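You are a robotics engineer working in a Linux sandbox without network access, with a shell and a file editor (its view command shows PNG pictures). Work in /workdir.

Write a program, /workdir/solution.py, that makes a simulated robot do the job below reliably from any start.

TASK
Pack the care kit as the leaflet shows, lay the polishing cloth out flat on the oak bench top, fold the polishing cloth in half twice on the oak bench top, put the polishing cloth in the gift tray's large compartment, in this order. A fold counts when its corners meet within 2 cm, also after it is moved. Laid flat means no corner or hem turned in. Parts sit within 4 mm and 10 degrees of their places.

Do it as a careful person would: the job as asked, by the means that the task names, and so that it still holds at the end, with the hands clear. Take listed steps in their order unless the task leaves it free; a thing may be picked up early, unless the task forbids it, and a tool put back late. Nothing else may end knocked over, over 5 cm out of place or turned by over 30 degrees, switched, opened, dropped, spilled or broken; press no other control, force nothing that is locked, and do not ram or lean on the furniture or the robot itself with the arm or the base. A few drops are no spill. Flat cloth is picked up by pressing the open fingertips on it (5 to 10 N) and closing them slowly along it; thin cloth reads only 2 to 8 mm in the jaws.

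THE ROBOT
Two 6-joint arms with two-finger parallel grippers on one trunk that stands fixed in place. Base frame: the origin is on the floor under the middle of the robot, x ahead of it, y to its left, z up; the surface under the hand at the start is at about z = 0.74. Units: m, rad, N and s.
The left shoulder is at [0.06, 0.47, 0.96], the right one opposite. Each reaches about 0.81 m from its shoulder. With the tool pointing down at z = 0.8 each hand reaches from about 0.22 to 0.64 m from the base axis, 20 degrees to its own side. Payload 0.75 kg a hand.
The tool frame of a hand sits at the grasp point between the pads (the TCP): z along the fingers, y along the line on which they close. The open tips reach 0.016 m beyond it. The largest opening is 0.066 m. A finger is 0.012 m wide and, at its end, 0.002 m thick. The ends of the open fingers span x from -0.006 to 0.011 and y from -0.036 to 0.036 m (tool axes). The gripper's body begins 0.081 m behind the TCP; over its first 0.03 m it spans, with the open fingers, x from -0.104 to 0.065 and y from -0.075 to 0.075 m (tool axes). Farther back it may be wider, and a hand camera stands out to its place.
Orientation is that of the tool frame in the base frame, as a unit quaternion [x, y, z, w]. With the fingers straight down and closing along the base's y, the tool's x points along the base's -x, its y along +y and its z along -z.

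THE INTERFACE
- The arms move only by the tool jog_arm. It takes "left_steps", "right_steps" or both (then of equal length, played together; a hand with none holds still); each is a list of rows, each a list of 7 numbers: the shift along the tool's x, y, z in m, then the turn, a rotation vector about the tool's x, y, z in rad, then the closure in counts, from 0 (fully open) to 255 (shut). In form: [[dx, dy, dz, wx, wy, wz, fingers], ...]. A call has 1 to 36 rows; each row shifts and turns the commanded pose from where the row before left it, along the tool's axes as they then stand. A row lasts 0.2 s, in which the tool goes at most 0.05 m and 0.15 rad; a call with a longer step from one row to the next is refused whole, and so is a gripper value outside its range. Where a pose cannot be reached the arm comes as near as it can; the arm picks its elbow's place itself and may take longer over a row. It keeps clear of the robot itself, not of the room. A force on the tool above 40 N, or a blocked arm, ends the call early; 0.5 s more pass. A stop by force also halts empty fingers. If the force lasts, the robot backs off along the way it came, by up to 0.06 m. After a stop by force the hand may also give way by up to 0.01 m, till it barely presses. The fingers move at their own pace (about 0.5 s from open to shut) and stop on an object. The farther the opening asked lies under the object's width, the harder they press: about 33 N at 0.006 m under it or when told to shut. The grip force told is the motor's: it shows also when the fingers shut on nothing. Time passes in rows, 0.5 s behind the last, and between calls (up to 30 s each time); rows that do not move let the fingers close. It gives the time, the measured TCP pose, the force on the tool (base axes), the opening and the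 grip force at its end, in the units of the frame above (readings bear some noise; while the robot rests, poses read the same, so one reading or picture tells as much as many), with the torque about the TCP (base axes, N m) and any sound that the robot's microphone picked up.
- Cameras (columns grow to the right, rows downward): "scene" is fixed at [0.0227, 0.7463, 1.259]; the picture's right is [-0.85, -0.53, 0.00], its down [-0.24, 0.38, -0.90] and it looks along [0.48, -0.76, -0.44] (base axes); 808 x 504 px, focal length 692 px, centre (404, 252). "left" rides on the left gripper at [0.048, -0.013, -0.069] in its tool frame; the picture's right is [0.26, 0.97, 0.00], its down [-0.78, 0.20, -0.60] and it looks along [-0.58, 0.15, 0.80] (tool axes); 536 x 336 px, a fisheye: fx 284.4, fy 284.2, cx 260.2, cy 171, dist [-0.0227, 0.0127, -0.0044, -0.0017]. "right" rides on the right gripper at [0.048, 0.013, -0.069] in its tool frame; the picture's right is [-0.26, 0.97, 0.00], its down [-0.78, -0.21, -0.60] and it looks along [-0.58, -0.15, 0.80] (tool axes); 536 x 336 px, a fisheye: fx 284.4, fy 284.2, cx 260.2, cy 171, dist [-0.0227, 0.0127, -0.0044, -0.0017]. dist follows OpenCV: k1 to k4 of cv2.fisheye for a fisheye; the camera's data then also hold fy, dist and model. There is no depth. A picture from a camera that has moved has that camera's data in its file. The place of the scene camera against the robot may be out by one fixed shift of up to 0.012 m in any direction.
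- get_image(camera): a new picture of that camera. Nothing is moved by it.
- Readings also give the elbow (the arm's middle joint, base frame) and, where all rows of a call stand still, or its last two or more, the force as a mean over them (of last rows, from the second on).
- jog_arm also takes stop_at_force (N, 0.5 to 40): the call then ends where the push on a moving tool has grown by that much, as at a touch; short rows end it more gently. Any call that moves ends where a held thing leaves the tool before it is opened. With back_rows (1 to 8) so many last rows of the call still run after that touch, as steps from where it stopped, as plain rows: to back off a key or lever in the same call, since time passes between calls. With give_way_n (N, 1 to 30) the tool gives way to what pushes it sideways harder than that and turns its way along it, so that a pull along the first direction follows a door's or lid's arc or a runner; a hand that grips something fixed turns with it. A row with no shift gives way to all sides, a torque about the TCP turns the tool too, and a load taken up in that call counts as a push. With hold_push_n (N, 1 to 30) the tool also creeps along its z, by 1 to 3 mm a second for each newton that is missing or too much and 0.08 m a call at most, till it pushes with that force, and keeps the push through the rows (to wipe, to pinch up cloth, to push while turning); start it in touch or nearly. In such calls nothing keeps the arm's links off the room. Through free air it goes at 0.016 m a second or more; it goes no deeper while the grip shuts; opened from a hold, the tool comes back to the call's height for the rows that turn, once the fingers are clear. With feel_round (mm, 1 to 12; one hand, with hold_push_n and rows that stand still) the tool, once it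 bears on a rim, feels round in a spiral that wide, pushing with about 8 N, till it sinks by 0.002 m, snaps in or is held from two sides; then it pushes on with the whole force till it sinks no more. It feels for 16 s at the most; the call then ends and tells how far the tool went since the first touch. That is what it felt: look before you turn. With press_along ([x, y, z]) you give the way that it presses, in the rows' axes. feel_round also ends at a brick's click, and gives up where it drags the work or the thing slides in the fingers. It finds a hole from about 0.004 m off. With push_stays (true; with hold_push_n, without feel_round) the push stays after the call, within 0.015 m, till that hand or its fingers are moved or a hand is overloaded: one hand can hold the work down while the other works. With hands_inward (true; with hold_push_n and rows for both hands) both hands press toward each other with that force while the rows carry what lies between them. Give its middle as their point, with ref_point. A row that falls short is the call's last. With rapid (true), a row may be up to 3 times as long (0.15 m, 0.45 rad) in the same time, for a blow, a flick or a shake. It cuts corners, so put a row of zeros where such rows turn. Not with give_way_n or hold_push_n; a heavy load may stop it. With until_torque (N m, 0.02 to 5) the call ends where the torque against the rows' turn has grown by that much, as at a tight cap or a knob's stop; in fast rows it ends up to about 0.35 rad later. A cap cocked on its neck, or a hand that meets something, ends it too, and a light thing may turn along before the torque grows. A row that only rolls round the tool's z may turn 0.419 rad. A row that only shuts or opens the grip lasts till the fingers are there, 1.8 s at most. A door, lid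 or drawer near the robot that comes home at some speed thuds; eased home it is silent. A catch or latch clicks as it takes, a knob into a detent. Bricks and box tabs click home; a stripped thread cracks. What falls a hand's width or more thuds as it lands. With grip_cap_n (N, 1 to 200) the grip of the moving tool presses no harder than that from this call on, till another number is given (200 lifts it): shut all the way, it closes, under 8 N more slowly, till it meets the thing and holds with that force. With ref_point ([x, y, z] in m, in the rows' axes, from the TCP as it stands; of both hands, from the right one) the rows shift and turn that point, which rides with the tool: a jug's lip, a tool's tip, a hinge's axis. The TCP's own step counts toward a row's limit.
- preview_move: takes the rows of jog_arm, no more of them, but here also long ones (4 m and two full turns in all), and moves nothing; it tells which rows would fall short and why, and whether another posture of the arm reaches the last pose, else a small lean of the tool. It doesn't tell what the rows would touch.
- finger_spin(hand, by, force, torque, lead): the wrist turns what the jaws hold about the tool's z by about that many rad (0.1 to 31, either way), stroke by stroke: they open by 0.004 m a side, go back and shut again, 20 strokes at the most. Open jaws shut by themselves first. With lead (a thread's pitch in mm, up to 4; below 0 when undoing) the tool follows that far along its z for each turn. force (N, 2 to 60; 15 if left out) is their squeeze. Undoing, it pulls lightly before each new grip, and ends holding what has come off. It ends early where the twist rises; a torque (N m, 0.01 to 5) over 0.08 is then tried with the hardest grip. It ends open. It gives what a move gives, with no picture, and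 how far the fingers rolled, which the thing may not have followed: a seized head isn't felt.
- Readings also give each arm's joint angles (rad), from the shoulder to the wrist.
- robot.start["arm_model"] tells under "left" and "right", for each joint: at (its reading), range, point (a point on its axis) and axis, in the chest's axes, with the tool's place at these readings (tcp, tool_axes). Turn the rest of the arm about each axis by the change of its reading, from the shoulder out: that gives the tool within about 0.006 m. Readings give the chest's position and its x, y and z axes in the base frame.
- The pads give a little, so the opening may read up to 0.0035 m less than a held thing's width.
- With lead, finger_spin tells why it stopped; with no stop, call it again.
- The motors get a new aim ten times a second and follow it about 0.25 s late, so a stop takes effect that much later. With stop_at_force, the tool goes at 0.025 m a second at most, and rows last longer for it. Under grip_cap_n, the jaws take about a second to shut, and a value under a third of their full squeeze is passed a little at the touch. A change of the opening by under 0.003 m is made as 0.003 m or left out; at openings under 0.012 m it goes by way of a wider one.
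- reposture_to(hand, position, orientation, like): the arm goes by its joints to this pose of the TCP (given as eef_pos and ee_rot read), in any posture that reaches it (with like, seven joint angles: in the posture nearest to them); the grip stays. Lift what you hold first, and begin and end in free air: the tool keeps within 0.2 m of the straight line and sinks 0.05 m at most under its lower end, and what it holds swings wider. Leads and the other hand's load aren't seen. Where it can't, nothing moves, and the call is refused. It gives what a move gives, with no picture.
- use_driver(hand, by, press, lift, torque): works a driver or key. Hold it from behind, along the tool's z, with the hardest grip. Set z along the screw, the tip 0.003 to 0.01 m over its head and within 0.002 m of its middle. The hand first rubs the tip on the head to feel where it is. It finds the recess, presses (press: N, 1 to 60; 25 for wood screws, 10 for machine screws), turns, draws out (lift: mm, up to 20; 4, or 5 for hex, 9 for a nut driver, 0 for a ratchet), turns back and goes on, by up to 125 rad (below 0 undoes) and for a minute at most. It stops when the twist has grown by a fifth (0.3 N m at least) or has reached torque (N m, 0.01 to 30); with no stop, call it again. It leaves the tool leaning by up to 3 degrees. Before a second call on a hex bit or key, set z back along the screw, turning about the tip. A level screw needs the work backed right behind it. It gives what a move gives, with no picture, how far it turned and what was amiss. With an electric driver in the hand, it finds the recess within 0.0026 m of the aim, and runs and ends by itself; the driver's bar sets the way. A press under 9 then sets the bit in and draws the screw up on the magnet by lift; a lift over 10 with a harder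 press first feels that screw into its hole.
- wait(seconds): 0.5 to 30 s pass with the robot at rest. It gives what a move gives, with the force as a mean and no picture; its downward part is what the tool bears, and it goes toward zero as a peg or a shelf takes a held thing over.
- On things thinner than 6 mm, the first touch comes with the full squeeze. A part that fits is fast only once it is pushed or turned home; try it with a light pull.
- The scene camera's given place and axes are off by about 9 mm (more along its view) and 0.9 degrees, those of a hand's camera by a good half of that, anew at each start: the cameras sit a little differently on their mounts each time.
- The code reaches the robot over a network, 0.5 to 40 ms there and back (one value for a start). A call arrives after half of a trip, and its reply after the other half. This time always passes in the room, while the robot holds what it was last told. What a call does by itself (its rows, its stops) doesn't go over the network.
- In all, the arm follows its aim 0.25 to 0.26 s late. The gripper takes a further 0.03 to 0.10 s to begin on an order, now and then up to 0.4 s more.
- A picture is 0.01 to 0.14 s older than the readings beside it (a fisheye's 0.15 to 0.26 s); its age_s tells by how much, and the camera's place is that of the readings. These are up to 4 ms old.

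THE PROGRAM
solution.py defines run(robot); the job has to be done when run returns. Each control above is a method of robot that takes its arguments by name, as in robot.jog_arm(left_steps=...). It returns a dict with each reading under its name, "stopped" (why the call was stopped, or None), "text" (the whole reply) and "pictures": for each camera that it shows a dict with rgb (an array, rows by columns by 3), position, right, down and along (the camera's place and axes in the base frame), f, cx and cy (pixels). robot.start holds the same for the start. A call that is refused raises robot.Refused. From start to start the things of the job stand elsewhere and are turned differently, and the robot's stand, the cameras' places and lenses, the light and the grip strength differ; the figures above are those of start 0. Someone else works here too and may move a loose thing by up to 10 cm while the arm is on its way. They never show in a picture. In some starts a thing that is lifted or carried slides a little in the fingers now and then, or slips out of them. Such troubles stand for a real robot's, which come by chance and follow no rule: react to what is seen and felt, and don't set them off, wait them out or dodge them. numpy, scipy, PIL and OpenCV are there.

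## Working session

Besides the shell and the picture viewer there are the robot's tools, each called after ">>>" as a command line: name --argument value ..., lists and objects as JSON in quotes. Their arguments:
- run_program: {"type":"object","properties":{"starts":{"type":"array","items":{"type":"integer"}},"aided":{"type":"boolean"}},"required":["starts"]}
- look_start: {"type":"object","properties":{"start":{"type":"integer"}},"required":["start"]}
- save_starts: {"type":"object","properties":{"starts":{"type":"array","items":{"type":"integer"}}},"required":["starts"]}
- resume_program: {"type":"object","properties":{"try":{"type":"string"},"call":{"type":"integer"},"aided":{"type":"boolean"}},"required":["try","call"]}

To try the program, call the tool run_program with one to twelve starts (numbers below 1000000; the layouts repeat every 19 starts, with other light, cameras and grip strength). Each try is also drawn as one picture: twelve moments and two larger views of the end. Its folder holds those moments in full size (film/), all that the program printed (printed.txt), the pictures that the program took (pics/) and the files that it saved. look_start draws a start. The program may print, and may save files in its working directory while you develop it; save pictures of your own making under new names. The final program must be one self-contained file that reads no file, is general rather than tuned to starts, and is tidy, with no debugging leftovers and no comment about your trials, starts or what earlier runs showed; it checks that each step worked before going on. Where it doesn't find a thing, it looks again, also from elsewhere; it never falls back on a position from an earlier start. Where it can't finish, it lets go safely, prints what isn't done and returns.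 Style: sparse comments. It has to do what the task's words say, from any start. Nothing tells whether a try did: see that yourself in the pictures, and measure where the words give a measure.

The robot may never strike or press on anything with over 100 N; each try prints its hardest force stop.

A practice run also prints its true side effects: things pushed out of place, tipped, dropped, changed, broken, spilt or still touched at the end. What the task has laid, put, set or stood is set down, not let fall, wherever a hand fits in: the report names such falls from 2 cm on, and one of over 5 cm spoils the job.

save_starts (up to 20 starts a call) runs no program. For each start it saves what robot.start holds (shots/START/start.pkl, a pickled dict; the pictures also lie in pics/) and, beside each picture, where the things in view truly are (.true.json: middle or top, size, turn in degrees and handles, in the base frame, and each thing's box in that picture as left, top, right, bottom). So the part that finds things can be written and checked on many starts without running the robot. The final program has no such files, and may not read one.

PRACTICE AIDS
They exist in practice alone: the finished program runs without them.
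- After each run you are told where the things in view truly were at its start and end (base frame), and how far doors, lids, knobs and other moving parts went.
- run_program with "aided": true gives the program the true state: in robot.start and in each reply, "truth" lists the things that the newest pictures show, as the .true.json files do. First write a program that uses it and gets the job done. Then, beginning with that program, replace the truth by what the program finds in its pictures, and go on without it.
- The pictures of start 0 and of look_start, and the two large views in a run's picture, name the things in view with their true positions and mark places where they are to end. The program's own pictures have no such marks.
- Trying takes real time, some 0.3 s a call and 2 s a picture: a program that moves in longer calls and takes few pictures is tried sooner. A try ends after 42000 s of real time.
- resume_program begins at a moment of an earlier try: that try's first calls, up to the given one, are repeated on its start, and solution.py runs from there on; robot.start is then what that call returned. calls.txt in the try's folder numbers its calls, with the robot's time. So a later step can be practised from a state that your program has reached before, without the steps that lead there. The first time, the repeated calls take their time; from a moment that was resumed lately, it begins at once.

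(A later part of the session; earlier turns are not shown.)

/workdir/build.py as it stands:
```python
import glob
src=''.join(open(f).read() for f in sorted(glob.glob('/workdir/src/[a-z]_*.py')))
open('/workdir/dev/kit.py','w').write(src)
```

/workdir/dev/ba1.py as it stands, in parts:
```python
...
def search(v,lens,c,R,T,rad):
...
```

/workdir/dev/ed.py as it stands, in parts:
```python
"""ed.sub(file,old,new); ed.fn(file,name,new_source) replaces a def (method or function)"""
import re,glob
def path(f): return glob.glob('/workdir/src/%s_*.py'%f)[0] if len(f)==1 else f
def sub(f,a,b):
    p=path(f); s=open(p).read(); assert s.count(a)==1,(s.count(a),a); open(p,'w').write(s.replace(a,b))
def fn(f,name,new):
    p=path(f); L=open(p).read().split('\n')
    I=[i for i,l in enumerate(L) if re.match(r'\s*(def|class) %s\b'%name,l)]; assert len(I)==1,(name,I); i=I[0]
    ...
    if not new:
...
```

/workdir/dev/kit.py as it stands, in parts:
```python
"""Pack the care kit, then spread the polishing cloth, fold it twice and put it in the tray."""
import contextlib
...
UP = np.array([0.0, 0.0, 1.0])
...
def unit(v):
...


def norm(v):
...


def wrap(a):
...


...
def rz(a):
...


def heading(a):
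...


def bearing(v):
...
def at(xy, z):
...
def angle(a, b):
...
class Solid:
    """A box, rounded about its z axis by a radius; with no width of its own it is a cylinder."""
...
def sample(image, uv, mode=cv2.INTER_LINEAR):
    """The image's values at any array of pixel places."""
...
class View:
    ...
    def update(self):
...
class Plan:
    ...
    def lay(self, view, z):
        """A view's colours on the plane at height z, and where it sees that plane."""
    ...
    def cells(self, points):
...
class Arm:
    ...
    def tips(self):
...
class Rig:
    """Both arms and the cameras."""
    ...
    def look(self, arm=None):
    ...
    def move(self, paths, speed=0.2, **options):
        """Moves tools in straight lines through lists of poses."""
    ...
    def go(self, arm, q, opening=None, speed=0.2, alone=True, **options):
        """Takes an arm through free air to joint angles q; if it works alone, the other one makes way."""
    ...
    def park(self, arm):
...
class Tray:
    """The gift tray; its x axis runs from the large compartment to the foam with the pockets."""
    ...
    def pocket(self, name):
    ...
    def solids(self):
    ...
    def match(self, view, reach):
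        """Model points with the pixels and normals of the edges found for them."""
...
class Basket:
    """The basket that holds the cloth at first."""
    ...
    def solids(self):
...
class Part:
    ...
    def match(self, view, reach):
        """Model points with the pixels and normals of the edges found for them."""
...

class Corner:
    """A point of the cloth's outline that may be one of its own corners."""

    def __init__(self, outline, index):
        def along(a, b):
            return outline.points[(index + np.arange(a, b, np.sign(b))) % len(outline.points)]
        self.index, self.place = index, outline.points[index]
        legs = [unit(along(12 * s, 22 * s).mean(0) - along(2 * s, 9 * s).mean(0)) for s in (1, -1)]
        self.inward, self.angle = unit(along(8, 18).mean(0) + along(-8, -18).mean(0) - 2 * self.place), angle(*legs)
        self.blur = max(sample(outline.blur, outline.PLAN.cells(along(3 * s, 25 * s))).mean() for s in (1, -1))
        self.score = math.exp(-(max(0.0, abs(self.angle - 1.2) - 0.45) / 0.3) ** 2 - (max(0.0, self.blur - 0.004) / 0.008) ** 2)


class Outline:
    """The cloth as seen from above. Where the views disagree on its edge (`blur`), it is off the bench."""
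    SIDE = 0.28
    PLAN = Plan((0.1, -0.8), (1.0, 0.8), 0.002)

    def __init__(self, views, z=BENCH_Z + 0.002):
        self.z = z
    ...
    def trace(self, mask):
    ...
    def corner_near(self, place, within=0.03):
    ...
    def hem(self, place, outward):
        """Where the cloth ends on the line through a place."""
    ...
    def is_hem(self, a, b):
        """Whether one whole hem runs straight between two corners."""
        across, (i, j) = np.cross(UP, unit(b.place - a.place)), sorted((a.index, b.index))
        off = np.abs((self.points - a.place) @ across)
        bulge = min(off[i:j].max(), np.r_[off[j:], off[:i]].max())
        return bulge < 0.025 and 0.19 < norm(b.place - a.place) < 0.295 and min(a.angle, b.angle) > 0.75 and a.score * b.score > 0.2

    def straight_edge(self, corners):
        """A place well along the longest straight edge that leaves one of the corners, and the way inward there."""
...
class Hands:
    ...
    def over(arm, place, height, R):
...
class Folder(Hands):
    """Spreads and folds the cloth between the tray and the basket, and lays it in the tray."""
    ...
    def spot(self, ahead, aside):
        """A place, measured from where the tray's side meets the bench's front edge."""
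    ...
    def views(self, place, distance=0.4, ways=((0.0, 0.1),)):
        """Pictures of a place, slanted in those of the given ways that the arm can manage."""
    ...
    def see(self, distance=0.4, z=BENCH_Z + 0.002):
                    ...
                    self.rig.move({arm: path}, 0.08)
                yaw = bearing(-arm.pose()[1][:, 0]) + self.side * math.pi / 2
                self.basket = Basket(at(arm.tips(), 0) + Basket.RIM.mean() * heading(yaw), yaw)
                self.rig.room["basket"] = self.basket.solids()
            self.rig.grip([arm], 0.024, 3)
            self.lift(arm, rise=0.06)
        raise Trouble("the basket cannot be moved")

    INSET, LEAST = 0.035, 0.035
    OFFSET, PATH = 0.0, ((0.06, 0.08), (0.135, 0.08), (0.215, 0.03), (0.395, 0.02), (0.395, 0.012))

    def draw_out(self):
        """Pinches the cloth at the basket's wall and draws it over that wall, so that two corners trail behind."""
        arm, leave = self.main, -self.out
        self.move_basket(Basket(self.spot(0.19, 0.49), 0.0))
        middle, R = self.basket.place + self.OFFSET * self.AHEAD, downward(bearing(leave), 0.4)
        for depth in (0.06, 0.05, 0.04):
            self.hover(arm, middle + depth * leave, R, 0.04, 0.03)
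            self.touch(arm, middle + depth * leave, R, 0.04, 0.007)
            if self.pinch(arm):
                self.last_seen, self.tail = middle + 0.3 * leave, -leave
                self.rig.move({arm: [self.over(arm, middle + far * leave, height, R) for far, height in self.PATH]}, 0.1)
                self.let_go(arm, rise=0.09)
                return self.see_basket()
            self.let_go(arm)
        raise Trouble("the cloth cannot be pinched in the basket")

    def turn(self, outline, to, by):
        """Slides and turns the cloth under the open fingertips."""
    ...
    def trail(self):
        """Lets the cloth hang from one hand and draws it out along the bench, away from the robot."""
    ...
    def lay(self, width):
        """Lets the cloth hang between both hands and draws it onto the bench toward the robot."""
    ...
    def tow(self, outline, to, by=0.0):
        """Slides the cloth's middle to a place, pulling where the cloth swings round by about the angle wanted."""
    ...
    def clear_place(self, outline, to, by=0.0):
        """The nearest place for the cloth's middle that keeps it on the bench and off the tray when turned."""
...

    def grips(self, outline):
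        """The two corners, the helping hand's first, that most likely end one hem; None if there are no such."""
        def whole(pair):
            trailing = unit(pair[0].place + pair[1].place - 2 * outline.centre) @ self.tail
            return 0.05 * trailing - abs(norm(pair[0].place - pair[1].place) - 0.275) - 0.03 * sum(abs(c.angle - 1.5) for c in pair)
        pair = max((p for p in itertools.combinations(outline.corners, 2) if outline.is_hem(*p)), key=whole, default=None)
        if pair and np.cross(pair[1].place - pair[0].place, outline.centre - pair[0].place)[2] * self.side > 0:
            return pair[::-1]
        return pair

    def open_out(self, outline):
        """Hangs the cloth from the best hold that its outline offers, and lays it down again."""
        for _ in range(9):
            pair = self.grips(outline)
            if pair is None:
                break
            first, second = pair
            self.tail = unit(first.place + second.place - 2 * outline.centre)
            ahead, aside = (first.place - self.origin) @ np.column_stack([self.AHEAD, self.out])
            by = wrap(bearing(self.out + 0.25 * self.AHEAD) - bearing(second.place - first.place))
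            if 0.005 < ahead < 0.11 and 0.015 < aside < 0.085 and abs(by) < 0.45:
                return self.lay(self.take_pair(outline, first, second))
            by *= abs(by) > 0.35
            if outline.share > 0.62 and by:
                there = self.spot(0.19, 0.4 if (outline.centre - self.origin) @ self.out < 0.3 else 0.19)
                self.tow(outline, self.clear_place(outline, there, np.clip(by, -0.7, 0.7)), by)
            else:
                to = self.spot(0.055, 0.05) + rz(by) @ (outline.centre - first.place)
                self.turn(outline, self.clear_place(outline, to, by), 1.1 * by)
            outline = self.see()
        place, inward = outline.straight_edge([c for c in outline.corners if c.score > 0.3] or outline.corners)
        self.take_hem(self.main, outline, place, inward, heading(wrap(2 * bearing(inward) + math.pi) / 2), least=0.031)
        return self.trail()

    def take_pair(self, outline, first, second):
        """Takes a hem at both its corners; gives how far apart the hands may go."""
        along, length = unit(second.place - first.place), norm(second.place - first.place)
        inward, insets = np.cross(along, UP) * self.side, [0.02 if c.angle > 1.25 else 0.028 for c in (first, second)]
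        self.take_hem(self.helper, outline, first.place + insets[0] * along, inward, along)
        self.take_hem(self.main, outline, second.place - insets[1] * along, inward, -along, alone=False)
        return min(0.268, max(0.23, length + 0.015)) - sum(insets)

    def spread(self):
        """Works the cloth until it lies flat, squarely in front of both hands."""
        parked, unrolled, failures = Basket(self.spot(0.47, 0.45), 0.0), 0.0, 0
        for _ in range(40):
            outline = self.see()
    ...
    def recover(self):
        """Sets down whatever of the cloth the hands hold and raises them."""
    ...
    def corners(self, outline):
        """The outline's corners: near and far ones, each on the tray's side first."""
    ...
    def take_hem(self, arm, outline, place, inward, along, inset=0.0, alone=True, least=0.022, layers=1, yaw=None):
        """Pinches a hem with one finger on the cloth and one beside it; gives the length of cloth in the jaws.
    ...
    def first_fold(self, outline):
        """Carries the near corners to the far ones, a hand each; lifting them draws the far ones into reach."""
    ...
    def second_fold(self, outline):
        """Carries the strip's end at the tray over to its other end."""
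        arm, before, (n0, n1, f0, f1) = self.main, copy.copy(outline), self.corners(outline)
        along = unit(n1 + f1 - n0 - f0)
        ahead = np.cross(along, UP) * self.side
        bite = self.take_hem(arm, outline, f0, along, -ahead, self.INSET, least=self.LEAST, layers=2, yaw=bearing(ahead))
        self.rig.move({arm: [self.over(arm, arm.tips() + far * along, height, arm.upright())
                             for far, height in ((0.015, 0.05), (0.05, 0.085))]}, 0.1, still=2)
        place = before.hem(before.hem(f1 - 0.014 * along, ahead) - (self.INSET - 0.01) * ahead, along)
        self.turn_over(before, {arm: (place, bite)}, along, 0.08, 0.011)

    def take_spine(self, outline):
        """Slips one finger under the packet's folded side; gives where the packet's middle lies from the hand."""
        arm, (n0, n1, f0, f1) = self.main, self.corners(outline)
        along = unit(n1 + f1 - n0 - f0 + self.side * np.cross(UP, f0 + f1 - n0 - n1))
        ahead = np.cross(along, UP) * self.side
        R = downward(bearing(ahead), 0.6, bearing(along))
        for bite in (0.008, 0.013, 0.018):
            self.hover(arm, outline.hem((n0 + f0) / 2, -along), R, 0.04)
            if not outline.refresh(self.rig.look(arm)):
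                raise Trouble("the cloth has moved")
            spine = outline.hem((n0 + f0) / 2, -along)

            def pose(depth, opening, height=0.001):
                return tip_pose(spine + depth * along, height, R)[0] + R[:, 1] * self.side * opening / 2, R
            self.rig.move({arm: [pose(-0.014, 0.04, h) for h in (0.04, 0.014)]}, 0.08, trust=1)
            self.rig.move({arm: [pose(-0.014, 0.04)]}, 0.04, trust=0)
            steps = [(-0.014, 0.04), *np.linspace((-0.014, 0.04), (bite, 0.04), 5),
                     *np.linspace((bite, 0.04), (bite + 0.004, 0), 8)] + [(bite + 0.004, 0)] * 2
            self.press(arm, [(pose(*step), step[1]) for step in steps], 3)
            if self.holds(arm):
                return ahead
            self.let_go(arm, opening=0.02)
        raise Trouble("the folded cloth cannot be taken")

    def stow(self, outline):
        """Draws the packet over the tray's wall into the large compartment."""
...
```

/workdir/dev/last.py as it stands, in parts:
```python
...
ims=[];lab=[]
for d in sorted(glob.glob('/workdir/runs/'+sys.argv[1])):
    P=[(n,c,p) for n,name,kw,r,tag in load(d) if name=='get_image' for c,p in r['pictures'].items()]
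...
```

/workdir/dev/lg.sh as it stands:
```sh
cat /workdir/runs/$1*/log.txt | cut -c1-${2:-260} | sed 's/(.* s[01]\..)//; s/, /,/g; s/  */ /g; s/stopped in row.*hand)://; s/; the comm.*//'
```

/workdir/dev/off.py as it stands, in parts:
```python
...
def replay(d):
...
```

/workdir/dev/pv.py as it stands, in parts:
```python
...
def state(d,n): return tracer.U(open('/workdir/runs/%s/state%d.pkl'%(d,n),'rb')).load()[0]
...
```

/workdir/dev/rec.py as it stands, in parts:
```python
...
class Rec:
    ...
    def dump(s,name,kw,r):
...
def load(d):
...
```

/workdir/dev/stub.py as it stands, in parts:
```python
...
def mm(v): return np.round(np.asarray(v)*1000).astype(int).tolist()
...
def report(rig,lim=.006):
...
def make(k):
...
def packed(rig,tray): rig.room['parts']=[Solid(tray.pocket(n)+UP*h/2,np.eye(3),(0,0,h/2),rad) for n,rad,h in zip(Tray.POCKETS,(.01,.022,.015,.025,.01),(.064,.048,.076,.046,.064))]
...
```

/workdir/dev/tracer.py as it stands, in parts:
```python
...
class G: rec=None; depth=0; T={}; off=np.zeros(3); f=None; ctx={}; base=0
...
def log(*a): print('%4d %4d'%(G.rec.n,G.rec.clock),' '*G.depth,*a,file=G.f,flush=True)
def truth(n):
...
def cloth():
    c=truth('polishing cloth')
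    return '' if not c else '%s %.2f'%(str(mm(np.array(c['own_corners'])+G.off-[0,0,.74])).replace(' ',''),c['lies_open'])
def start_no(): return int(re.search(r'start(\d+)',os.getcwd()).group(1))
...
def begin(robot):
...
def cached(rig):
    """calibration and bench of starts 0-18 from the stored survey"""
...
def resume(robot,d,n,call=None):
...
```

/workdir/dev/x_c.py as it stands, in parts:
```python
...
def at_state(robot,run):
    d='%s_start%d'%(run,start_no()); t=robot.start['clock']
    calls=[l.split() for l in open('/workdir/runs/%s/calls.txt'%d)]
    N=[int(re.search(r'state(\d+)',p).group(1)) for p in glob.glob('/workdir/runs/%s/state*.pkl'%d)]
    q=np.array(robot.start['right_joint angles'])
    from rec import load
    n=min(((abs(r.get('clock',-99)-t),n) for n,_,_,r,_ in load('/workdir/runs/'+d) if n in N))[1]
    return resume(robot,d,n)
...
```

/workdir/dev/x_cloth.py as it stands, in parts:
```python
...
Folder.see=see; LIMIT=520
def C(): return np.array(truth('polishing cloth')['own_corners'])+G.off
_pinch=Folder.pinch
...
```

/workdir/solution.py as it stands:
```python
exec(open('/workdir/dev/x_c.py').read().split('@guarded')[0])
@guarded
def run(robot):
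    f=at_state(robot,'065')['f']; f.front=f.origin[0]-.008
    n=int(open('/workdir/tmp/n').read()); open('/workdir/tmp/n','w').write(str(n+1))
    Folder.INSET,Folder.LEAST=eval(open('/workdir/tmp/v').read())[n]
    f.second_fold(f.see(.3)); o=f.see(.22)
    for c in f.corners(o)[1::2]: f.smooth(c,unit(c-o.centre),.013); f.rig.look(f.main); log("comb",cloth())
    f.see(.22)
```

View /workdir/tmp/m.png

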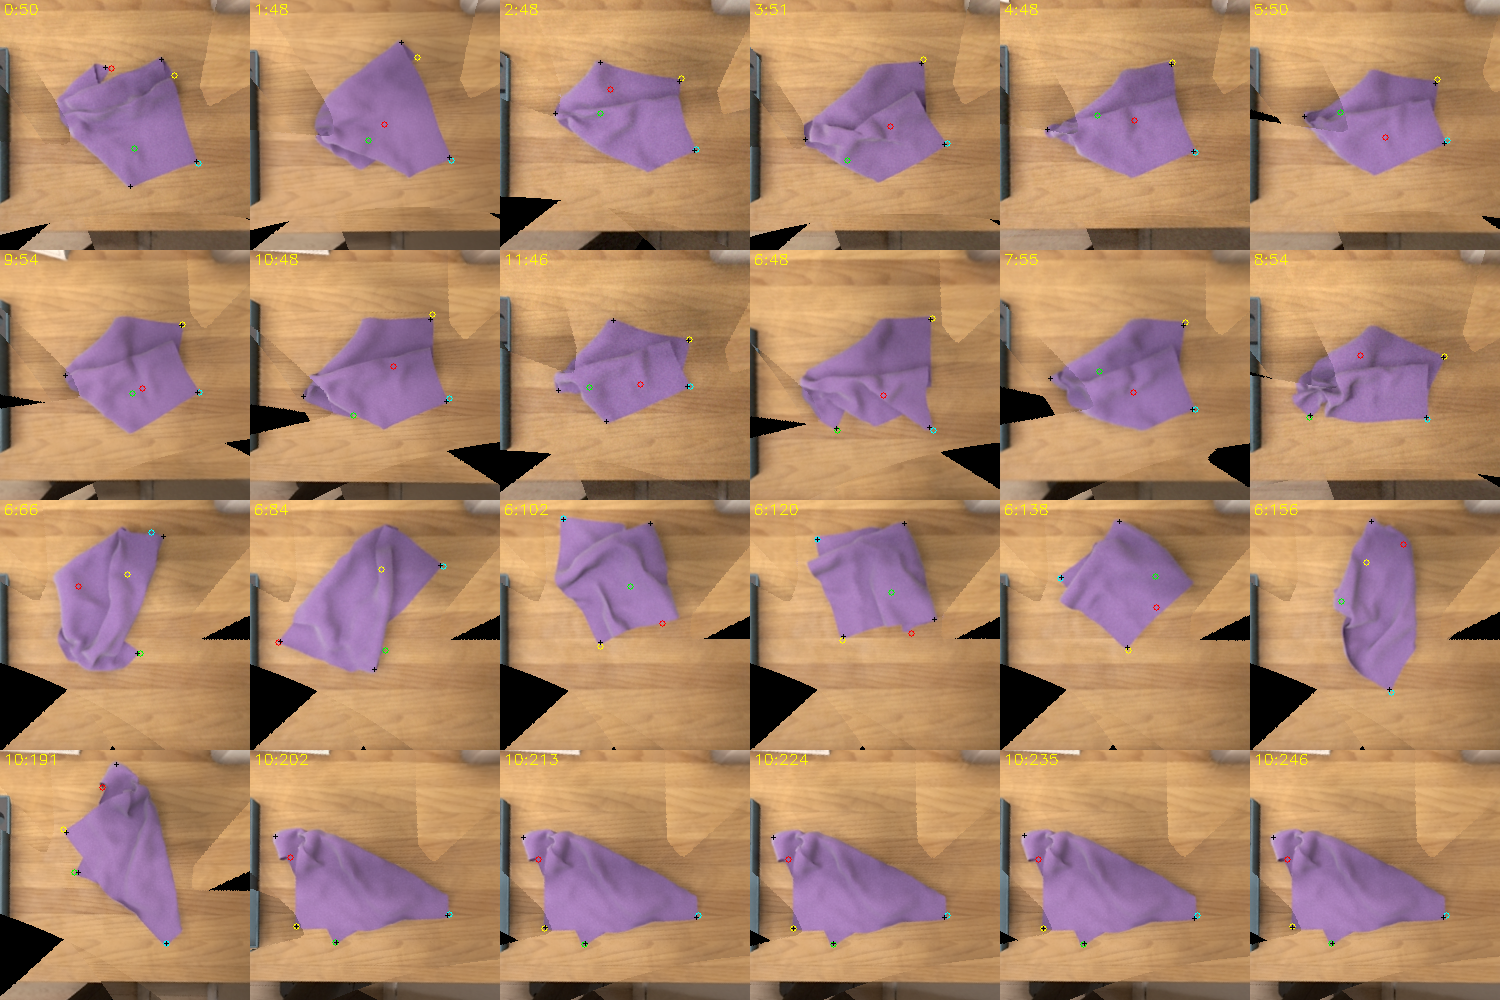

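```bash
cd /workdir/dev; cat > outl.py <<'EOF'
"""outlines(pattern) -> list of (name, call, previous action, views, true corners, lies_open, folder)"""
from off import *
import re,tracer
def sees(pat):
  for d in sorted(glob.glob('/workdir/runs/'+pat)):
    if not glob.glob(d+'/state*.pkl'): continue
    L,arms,V=replay(d); prev=''
    for l in open(d+'/log.txt'):
        m=re.match(r'\s*(\d+)\s+\d+\s+(\w+)@(\d+)',l)
        if not m: continue
        if m.group(2)!='see':
            if m.group(2) in 'draw_out trail lay turn tow first_fold second_fold stow smooth'.split(): prev=m.group(2)
            continue
        try: ctx=tracer.U(open(d+'/state%s.pkl'%m.group(3),'rb')).load()
        except Exception as e: continue
        f=ctx[0]['f']
        for x in f.rig.arms: arms[x.side].errors=x.errors
        vs=[v for v in V if int(m.group(3))<v.n<=int(m.group(1))]
        T=[t for v in vs for t in v.truth or [] if t['name']=='polishing cloth']
        if not T: continue
        for v in vs: v.update()
        yield d.split('/')[-1].replace('start',''),int(m.group(3)),prev,vs,np.array(T[-1]['own_corners'])+ctx[1],T[-1]['lies_open'],f
EOF
cat > b.py <<'EOF'
from outl import *
D=[]
for pat in ('065_*','053_*','045_*'):
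  for name,n,prev,vs,C,lo,f in sees(pat):
    if n==0 or prev in('first_fold','second_fold','stow'): continue
    o=Outline(vs); D.append((name,n,prev,o,C,lo,getattr(f,'tail',np.zeros(3))))
pickle.dump(D,open('/workdir/tmp/outl.pkl','wb')); print(len(D))
EOF
time python3 b.py
```

```text
388
real	1m34.041s
user	1m26.147s
sys	0m3.907s
```

```bash
cd /workdir/dev; cat > b.py <<'EOF'
from outl import *
from scipy.optimize import minimize
D=pickle.load(open('/workdir/tmp/outl.pkl','rb')); X=[];Y=[];P=[]
for name,n,prev,o,C,lo,tail in D:
    if lo>.7 or prev not in('trail','draw_out','lay') or name[:3]=='045': continue
    for c in o.corners:
        al=lambda a,b:o.points[(c.index+np.arange(a,b,np.sign(b)))%len(o.points)]
        bl=sorted(sample(o.blur,o.PLAN.cells(al(3*s,25*s))).mean() for s in(1,-1))
        def run(sense):
            line=o.points[(c.index+sense*np.arange(3,76))%len(o.points)]
            return max(n for n in range(1,len(line)) if np.abs(np.cross(line[:n]-line[0],unit(line[n]-line[0]))).max()<.004)*.002
        r=sorted([run(1),run(-1)])
        tip=sample(o.blur,o.PLAN.cells(al(-5,5))).mean()
        X.append([c.angle,abs(c.angle-1.5),bl[1]*1e3,bl[0]*1e3,tip*1e3,unit(c.place-o.centre)@tail,norm(c.place-o.centre)*10,r[0]*10,r[1]*10]); Y.append(min(norm((C-c.place)[i,:2]) for i in range(4))); P.append(prev)
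X=np.array(X);Y=np.array(Y);P=np.array(P); y=Y<.015
print(len(y),y.mean(),np.histogram(Y,[0,.008,.015,.025,.04,1])[0])
N='angle dev blmax blmin tip trail dist rmin rmax'.split()
for i,nm in enumerate(N):
    auc=(X[y,i][:,None]>X[~y,i]).mean(); print(nm,'auc %.2f'%auc,np.percentile(X[y,i],[10,50,90]).round(2),np.percentile(X[~y,i],[10,50,90]).round(2))
for cols in ([1,2,5],[1,4,5],[1,2,4,5],[1,2,3,4,5,6,7,8]):
    A=np.c_[np.ones(len(X)),X[:,cols]]; w=minimize(lambda w:np.logaddexp(0,-(2*y-1)*(A@w)).sum()+.01*w@w,np.zeros(A.shape[1])).x; s=A@w
    print([N[c] for c in cols],w.round(2),'auc %.3f'%(s[y][:,None]>s[~y]).mean(),'acc %.2f'%((s>0)==y).mean())
EOF
python3 b.py
```

```text
644 0.36180124223602483 [191  42  17  60 334]
angle auc 0.21 [1.16 1.54 2.09] [1.49 2.05 2.47]
dev auc 0.21 [0.01 0.11 0.78] [0.13 0.57 0.97]
blmax auc 0.23 [1.79 2.31 9.35] [ 1.86  6.78 15.45]
blmin auc 0.35 [1.74 1.82 2.97] [1.76 1.99 6.44]
tip auc 0.25 [1.85 1.97 3.82] [1.88 3.54 8.24]
trail auc 0.75 [-0.7   0.74  0.97] [-0.99 -0.23  0.81]
dist auc 0.70 [1.   1.27 1.59] [0.89 1.13 1.4 ]
rmin auc 0.57 [0.22 0.54 1.02] [0.26 0.42 0.86]
rmax auc 0.56 [0.44 0.98 1.44] [0.4  0.8  1.44]
['dev', 'blmax', 'trail'] [ 1.2  -2.41 -0.16  1.26] auc 0.856 acc 0.80
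['dev', 'tip', 'trail'] [ 1.74 -2.65 -0.41  1.24] auc 0.868 acc 0.81
['dev', 'blmax', 'tip', 'trail'] [ 1.7  -2.49 -0.07 -0.3   1.25] auc 0.868 acc 0.81
['dev', 'blmax', 'blmin', 'tip', 'trail', 'dist', 'rmin', 'rmax'] [-0.54 -2.28 -0.09  0.31 -0.48  1.33  2.33 -1.05 -0.23] auc 0.888 acc 0.83
```

```bash
cd /workdir/dev; cat > b.py <<'EOF'
from outl import *
from scipy.optimize import minimize
D=pickle.load(open('/workdir/tmp/outl.pkl','rb')); R=[]
for name,n,prev,o,C,lo,tail in D:
    if lo>.7 or prev not in('trail','draw_out','lay') or name[:3]=='045': continue
    for c in o.corners:
        al=lambda a,b:o.points[(c.index+np.arange(a,b,np.sign(b)))%len(o.points)]
        tip=sample(o.blur,o.PLAN.cells(al(-5,5))).mean()
        c.p=1/(1+math.exp(-(-.3-2.5*abs(c.angle-1.5)-70*c.blur-300*tip+1.25*unit(c.place-o.centre)@tail+16*norm(c.place-o.centre))))
        d=np.linalg.norm((C-c.place)[:,:2],axis=1); c.ids=set(np.flatnonzero(d<.03))
    adj=lambda a,b:any((i-j)%2==1 for i in a.ids for j in b.ids)
    prs=[(a.p*b.p*(2 if o.is_hem(a,b) else 1),adj(a,b),bool(a.ids and b.ids),o.is_hem(a,b),norm(a.place-b.place)) for a,b in itertools.combinations(o.corners,2) if .075<norm(a.place-b.place)<.295]
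    if prs: R.append((prev,)+max(prs)+(any(p[1] for p in prs),))
for prev in('trail','draw_out','lay'):
    A=np.array([r[1:] for r in R if r[0]==prev],float); print(prev,len(A),'some true pair %.2f'%A[:,-1].mean())
    for lo,hi in((0,.1),(.1,.2),(.2,.3),(.3,.4),(.4,.6),(.6,2)):
        m=(A[:,0]>=lo)&(A[:,0]<hi); print('  ',lo,hi,m.sum(),'adjacent',int(A[m,1].sum()),'both corners',int(A[m,2].sum()),'hem',int(A[m,3].sum()))
EOF
python3 b.py
```

```text
trail 77 some true pair 0.68
   0 0.1 10 adjacent 3 both corners 4 hem 0
   0.1 0.2 10 adjacent 3 both corners 4 hem 0
   0.2 0.3 15 adjacent 3 both corners 3 hem 0
   0.3 0.4 12 adjacent 7 both corners 7 hem 0
   0.4 0.6 15 adjacent 5 both corners 7 hem 2
   0.6 2 15 adjacent 11 both corners 11 hem 7
draw_out 38 some true pair 0.74
   0 0.1 0 adjacent 0 both corners 0 hem 0
   0.1 0.2 0 adjacent 0 both corners 0 hem 0
   0.2 0.3 0 adjacent 0 both corners 0 hem 0
   0.3 0.4 2 adjacent 1 both corners 2 hem 0
   0.4 0.6 2 adjacent 2 both corners 2 hem 0
   0.6 2 34 adjacent 23 both corners 23 hem 11
lay 5 some true pair 1.00
   0 0.1 0 adjacent 0 both corners 0 hem 0
   0.1 0.2 0 adjacent 0 both corners 0 hem 0
   0.2 0.3 0 adjacent 0 both corners 0 hem 0
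   0.3 0.4 0 adjacent 0 both corners 0 hem 0
   0.4 0.6 2 adjacent 1 both corners 2 hem 0
   0.6 2 3 adjacent 2 both corners 2 hem 3
```

```bash
cd /workdir/dev && cat > e.py <<'EOF'
from ed import *
fn('k','Corner','''
class Corner:
    """A point of the cloth's outline that may be one of its own corners."""

    def __init__(self, outline, index):
        def along(a, b):
            return outline.points[(index + np.arange(a, b, np.sign(b))) % len(outline.points)]

        def blur(a, b):
            return sample(outline.blur, outline.PLAN.cells(along(a, b))).mean()
        self.index, self.place, self.spoke = index, outline.points[index], outline.points[index] - outline.centre
        self.legs = [unit(along(12 * s, 22 * s).mean(0) - along(2 * s, 9 * s).mean(0)) for s in (1, -1)]
        self.angle, self.blur = angle(*self.legs), blur(-5, 5) + 0.23 * max(blur(3, 25), blur(-3, -25))

    def chance(self, tail):
        """Own corners tend to be square, to lie flat, to stand far out and to trail behind."""
        odds = math.exp(1.25 * unit(self.spoke) @ tail + 16 * norm(self.spoke) - 2.5 * abs(self.angle - 1.5) - 300 * self.blur - 0.3)
        return odds / (1 + odds)
''')
sub('k',' and min(a.angle, b.angle) > 0.75 and a.score * b.score > 0.2',' and min(a.angle, b.angle) > 0.75')
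fn('l','grips','''
    def grips(self, outline):
        """The two corners, the helping hand's first, that most likely end one hem; None if there are no such."""
        def chance(pair):
            return pair[0].chance(self.tail) * pair[1].chance(self.tail) * (1 + outline.is_hem(*pair))
        pair = max((p for p in itertools.combinations(outline.corners, 2)
                    if 0.08 < norm(p[0].place - p[1].place) < 0.295 and chance(p) > 0.3), key=chance, default=None)
        return pair[::-1] if pair and np.cross(pair[0].spoke, pair[1].spoke)[2] * self.side > 0 else pair
''')
fn('l','open_out','''
    def open_out(self, outline):
        """Hangs the cloth from the best hold that its outline offers, and lays it down again."""
        for k in range(8):
            pair = self.grips(outline)
            if pair is None:
                break
            first, second = pair
            self.tail = unit(first.spoke + second.spoke)
            ahead, aside = (first.place - self.origin) @ np.column_stack([self.AHEAD, self.out])
            by = wrap(bearing(self.out + 0.25 * self.AHEAD) - bearing(second.place - first.place))
            if 0.005 < ahead < 0.11 + 0.01 * k and 0.015 < aside < 0.085 + 0.01 * k and abs(by) < 0.45:
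                return self.lay(self.take_pair(outline, first, second))
            by *= abs(by) > 0.35
            if outline.share > 0.62 and by:
                there = self.spot(0.19, 0.4 if (outline.centre - self.origin) @ self.out < 0.3 else 0.19)
                self.tow(outline, self.clear_place(outline, there, np.clip(by, -0.7, 0.7)), by)
            else:
                self.turn(outline, self.clear_place(outline, self.spot(0.05, 0.06) - rz(by) @ first.spoke, by), 1.1 * by)
            outline = self.see()
        place, inward = outline.straight_edge(sorted(outline.corners, key=lambda c: -c.chance(self.tail))[:2])
        self.take_hem(self.main, outline, place, inward, heading(wrap(2 * bearing(inward) + math.pi) / 2), least=0.031)
        return self.trail()
''')
fn('l','take_pair','''
    def take_pair(self, outline, first, second):
        """Takes a hem at both its corners; gives how far apart the hands may go."""
        width = np.clip(norm(second.place - first.place) + 0.015, 0.23, 0.268) if outline.is_hem(first, second) else 0.268
        for arm, corner, other in ((self.helper, first, second), (self.main, second, first)):
            toward, inset = unit(other.place - corner.place), 0.02 if corner.angle > 1.25 else 0.028
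            along = unit(max(corner.legs, key=lambda leg: leg @ toward) + 0.4 * toward)
            inward = np.cross(along, UP) * np.sign(np.cross(along, UP) @ sum(corner.legs))
            self.take_hem(arm, outline, corner.place + inset * along, inward, along, alone=arm is self.helper)
            width -= inset
        return width
''')
sub('l','''    INSET, LEAST = 0.035, 0.035
    OFFSET, PATH = 0.0, ((0.06, 0.08), (0.135, 0.08), (0.215, 0.03), (0.395, 0.02), (0.395, 0.012))

''','')
sub('l','self.basket.place + self.OFFSET * self.AHEAD','self.basket.place - 0.02 * self.AHEAD')
sub('l','''                self.rig.move({arm: [self.over(arm, middle + far * leave, height, R) for far, height in self.PATH]}, 0.1)''',
'''                path = (0.06, 0.1), (0.135, 0.11), (0.24, 0.065), (0.33, 0.03), (0.395, 0.02), (0.395, 0.012)
                self.rig.move({arm: [self.over(arm, middle + far * leave, height, R) for far, height in path]}, 0.1)''')
sub('l','self.INSET, least=self.LEAST','0.072, least=0.03')
sub('l','(self.INSET - 0.01) * ahead','0.062 * ahead')
EOF
python3 e.py && cd .. && python3 build.py && cd dev && grep -n "corner_near\|\.score\|\.inward" ../src/*.py; cat > b.py <<'EOF'
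from stub import *
D=pickle.load(open('/workdir/tmp/outl.pkl','rb'))
Outline.refresh=lambda s,v:True
rig,tray,bench,basket=make(0); packed(rig,tray); rig.look=lambda a=None:None
f=Folder(rig,tray,bench,basket,-1); f.basket=Basket(f.spot(.47,.45),0.); rig.room['basket']=f.basket.solids(); f.tow=lambda *a:None
i=0
for name,n,prev,o,C,lo,tail in D:
    if name[:3]!='065' or prev not in('trail','draw_out') or (prev=='draw_out' and n<44): continue
    o.trace(o.mask); f.tail=tail; pr=f.grips(o)
    if not pr: continue
    by=wrap(bearing(f.out+.25*f.AHEAD)-bearing(pr[1].place-pr[0].place)); by*=abs(by)>.35
    to=f.clear_place(o,f.spot(.05,.06)-rz(by)@pr[0].spoke,by)
    xy=np.dstack([o.PLAN.xy,0*o.PLAN.xy[...,0]]); src=o.PLAN.cells((xy-to)@rz(by)+o.centre)
    P=[to+rz(by)@c.spoke for c in pr]
    o.blur=sample(o.blur,src); o.trace(sample(o.mask.astype(np.float32),src)>.5); pr=[o.corner_near(p) for p in P]
    if None in pr: continue
    rig.park(f.helper); rig.park(f.main); report(rig); f.see=lambda *a:o; st='pair'
    try: w=f.take_pair(o,*pr); mv=mm(f.helper.tips()-at(P[0],.74)); st='lay'; f.lay(w); print(name,n,mm(norm(P[0]-P[1])),mv,report(rig))
    except Trouble as e: print(name,n,mm(norm(P[0]-P[1])),mm(P[0]),st,e)
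EOF
python3 b.py
```

```text
../src/k_outline.py:64:    def corner_near(self, place, within=0.03):
065_0 50 190 [25, -14, 33] {}
065_1 48 220 [25, -13, 32] {}
065_10 48 146 [26, 28, 33] {}
065_10 84 237 [23, -15, 32] {}
065_10 191 199 [27, -9, 33] {}
065_11 46 80 [32, 71, 34] {}
065_11 64 96 [29, 52, 34] {}
065_11 82 201 [21, -18, 34] {}
065_11 136 249 [31, -4, 32] {}
065_2 48 123 [28, 28, 34] {}
065_2 66 175 [16, 1, 33] {}
065_2 84 158 [14, 20, 33] {}
065_3 51 149 [29, 12, 34] {}
065_3 69 202 [29, -14, 33] {}
065_3 136 185 [28, -5, 23] {}
065_3 154 263 [27, -12, 22] {}
065_4 48 157 [27, 9, 33] {}
065_4 66 288 [30, -1, 22] {}
065_4 84 139 [34, 38, 32] {}
065_5 50 106 [29, 32, 34] {}
065_5 68 142 [27, 32, 33] {}
065_6 48 254 [29, -11, 23] {}
065_6 84 173 [24, 1, 33] {}
065_6 102 226 [15, -21, 33] {}
065_6 120 177 [24, 0, 33] {}
065_6 138 168 [24, 19, 33] {}
065_6 212 95 [17, 60, 54] {}
065_6 230 222 [26, -14, 33] {}
065_7 55 149 [28, 10, 34] {}
065_7 81 200 [28, -10, 33] {}
065_7 89 201 [28, -9, 33] {}
065_7 124 104 [28, 75, 33] {}
065_8 54 109 [28, 50, 33] {}
065_9 54 120 [31, 33, 34] {}
065_9 72 265 [23, -17, 22] {}
```

```bash
cd /workdir/dev && cat > e.py <<'EOF'
from ed import *
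fn('k','corner_near','')
sub('l','    def take_spine(self','''    def shake_out(self, outline, outward):
        """Undoes the folds by drawing off the top layer from its hem toward `outward`."""
        self.take_hem(self.main, outline, outline.hem(outline.centre + 0.05 * outward, outward), -outward, heading(wrap(2 * bearing(outward) + math.pi) / 2))
        self.trail()

    def take_spine(self''')
EOF
python3 e.py && cd .. && python3 build.py && cd dev && cat > x_cloth.py <<'EOF'
import sys; sys.path[:0]=['/workdir/dev']
from tracer import *
import glob
trace(Folder,'see see_basket draw_out take_middle trail lay turn tow open_out spread recover take_hem first_fold second_fold take_spine stow smooth',saving=('see',))
_see=Folder.see
def see(s,*a,**k):
    if G.rec.clock>LIMIT and G.rec.tag!='': raise SystemError('time')
    return _see(s,*a,**k)
Folder.see=see; LIMIT=1250
def C(): return np.array(truth('polishing cloth')['own_corners'])+G.off
_pinch=Folder.pinch
def pinch(s,arm,*a):
    r=_pinch(s,arm,*a); s.rig.look(arm); c=C()-arm.tips(); log('pinch',arm.side,r,'%.1f'%(arm.width*1000),mm(min(c,key=norm))); return r
Folder.pinch=pinch
_grip=Rig.grip
def grip(s,arms,*a,**k):
    if G.rec.tag in ('first_fold','second_fold'): s.look(arms[-1]); log('release',*[mm(x.tips()-[0,0,.74]) for x in arms],cloth())
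    _grip(s,arms,*a,**k)
Rig.grip=grip
def at_state(robot,run):
    d='%s_start%d'%(run,start_no()); t=robot.start['clock']
    N=[int(re.search(r'state(\d+)',p).group(1)) for p in glob.glob('/workdir/runs/%s/state*.pkl'%d)]
    from rec import load
    return resume(robot,d,min(((abs(r.get('clock',-99)-t),n) for n,_,_,r,_ in load('/workdir/runs/'+d) if n in N))[1])
def f1():
    c=C(); c=c[np.argsort(-c[:,1])]; r=[]
    for p in (c[:2],c[2:]): p=p[np.argsort(p[:,2])]; r.append(p[1]-p[0])
    log('F1',mm(r)); return max(map(norm,r))
def f2(t='F2'):
    c=C(); c=c[np.argsort(c[:,2])]; log(t,mm(c[1:]-c[0]),mm(max(norm((a-b)[:2]) for a in c for b in c)))
#MAIN
@guarded
def run(robot):
    rig=Rig(begin(robot)); tray,bench,basket=cached(rig); k=start_no()
    rig.room['parts']=[Solid(tray.pocket(n)+UP*h/2,np.eye(3),(0,0,h/2),rad) for n,rad,h in zip(Tray.POCKETS,(.01,.022,.015,.025,.01),(.064,.048,.076,.046,.064))]
    f=Folder(rig,tray,bench,basket,-1); G.ctx=dict(f=f,home=basket,quiet=('basket','walls'))
    f.last_seen=basket.place
    for _ in range(8):
        try:
            f.first_fold(f.spread())
            o=f.see(.25)
            if f1()>.03: f.shake_out(o,f.AHEAD); continue
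            f.second_fold(o)
            o=f.see(.2); f.views(o.centre,.2,((2.6,.3),(-2.6,.3))); f2()
            if G.rec.clock>750: f.stow(o); f.see(.2); f2('IN'); return
            f.shake_out(o,f.out)
        except Trouble as e: log('TROUBLE',e); f.recover()
EOF
cp x_cloth.py ../solution.py
```

```text
(no output)
```

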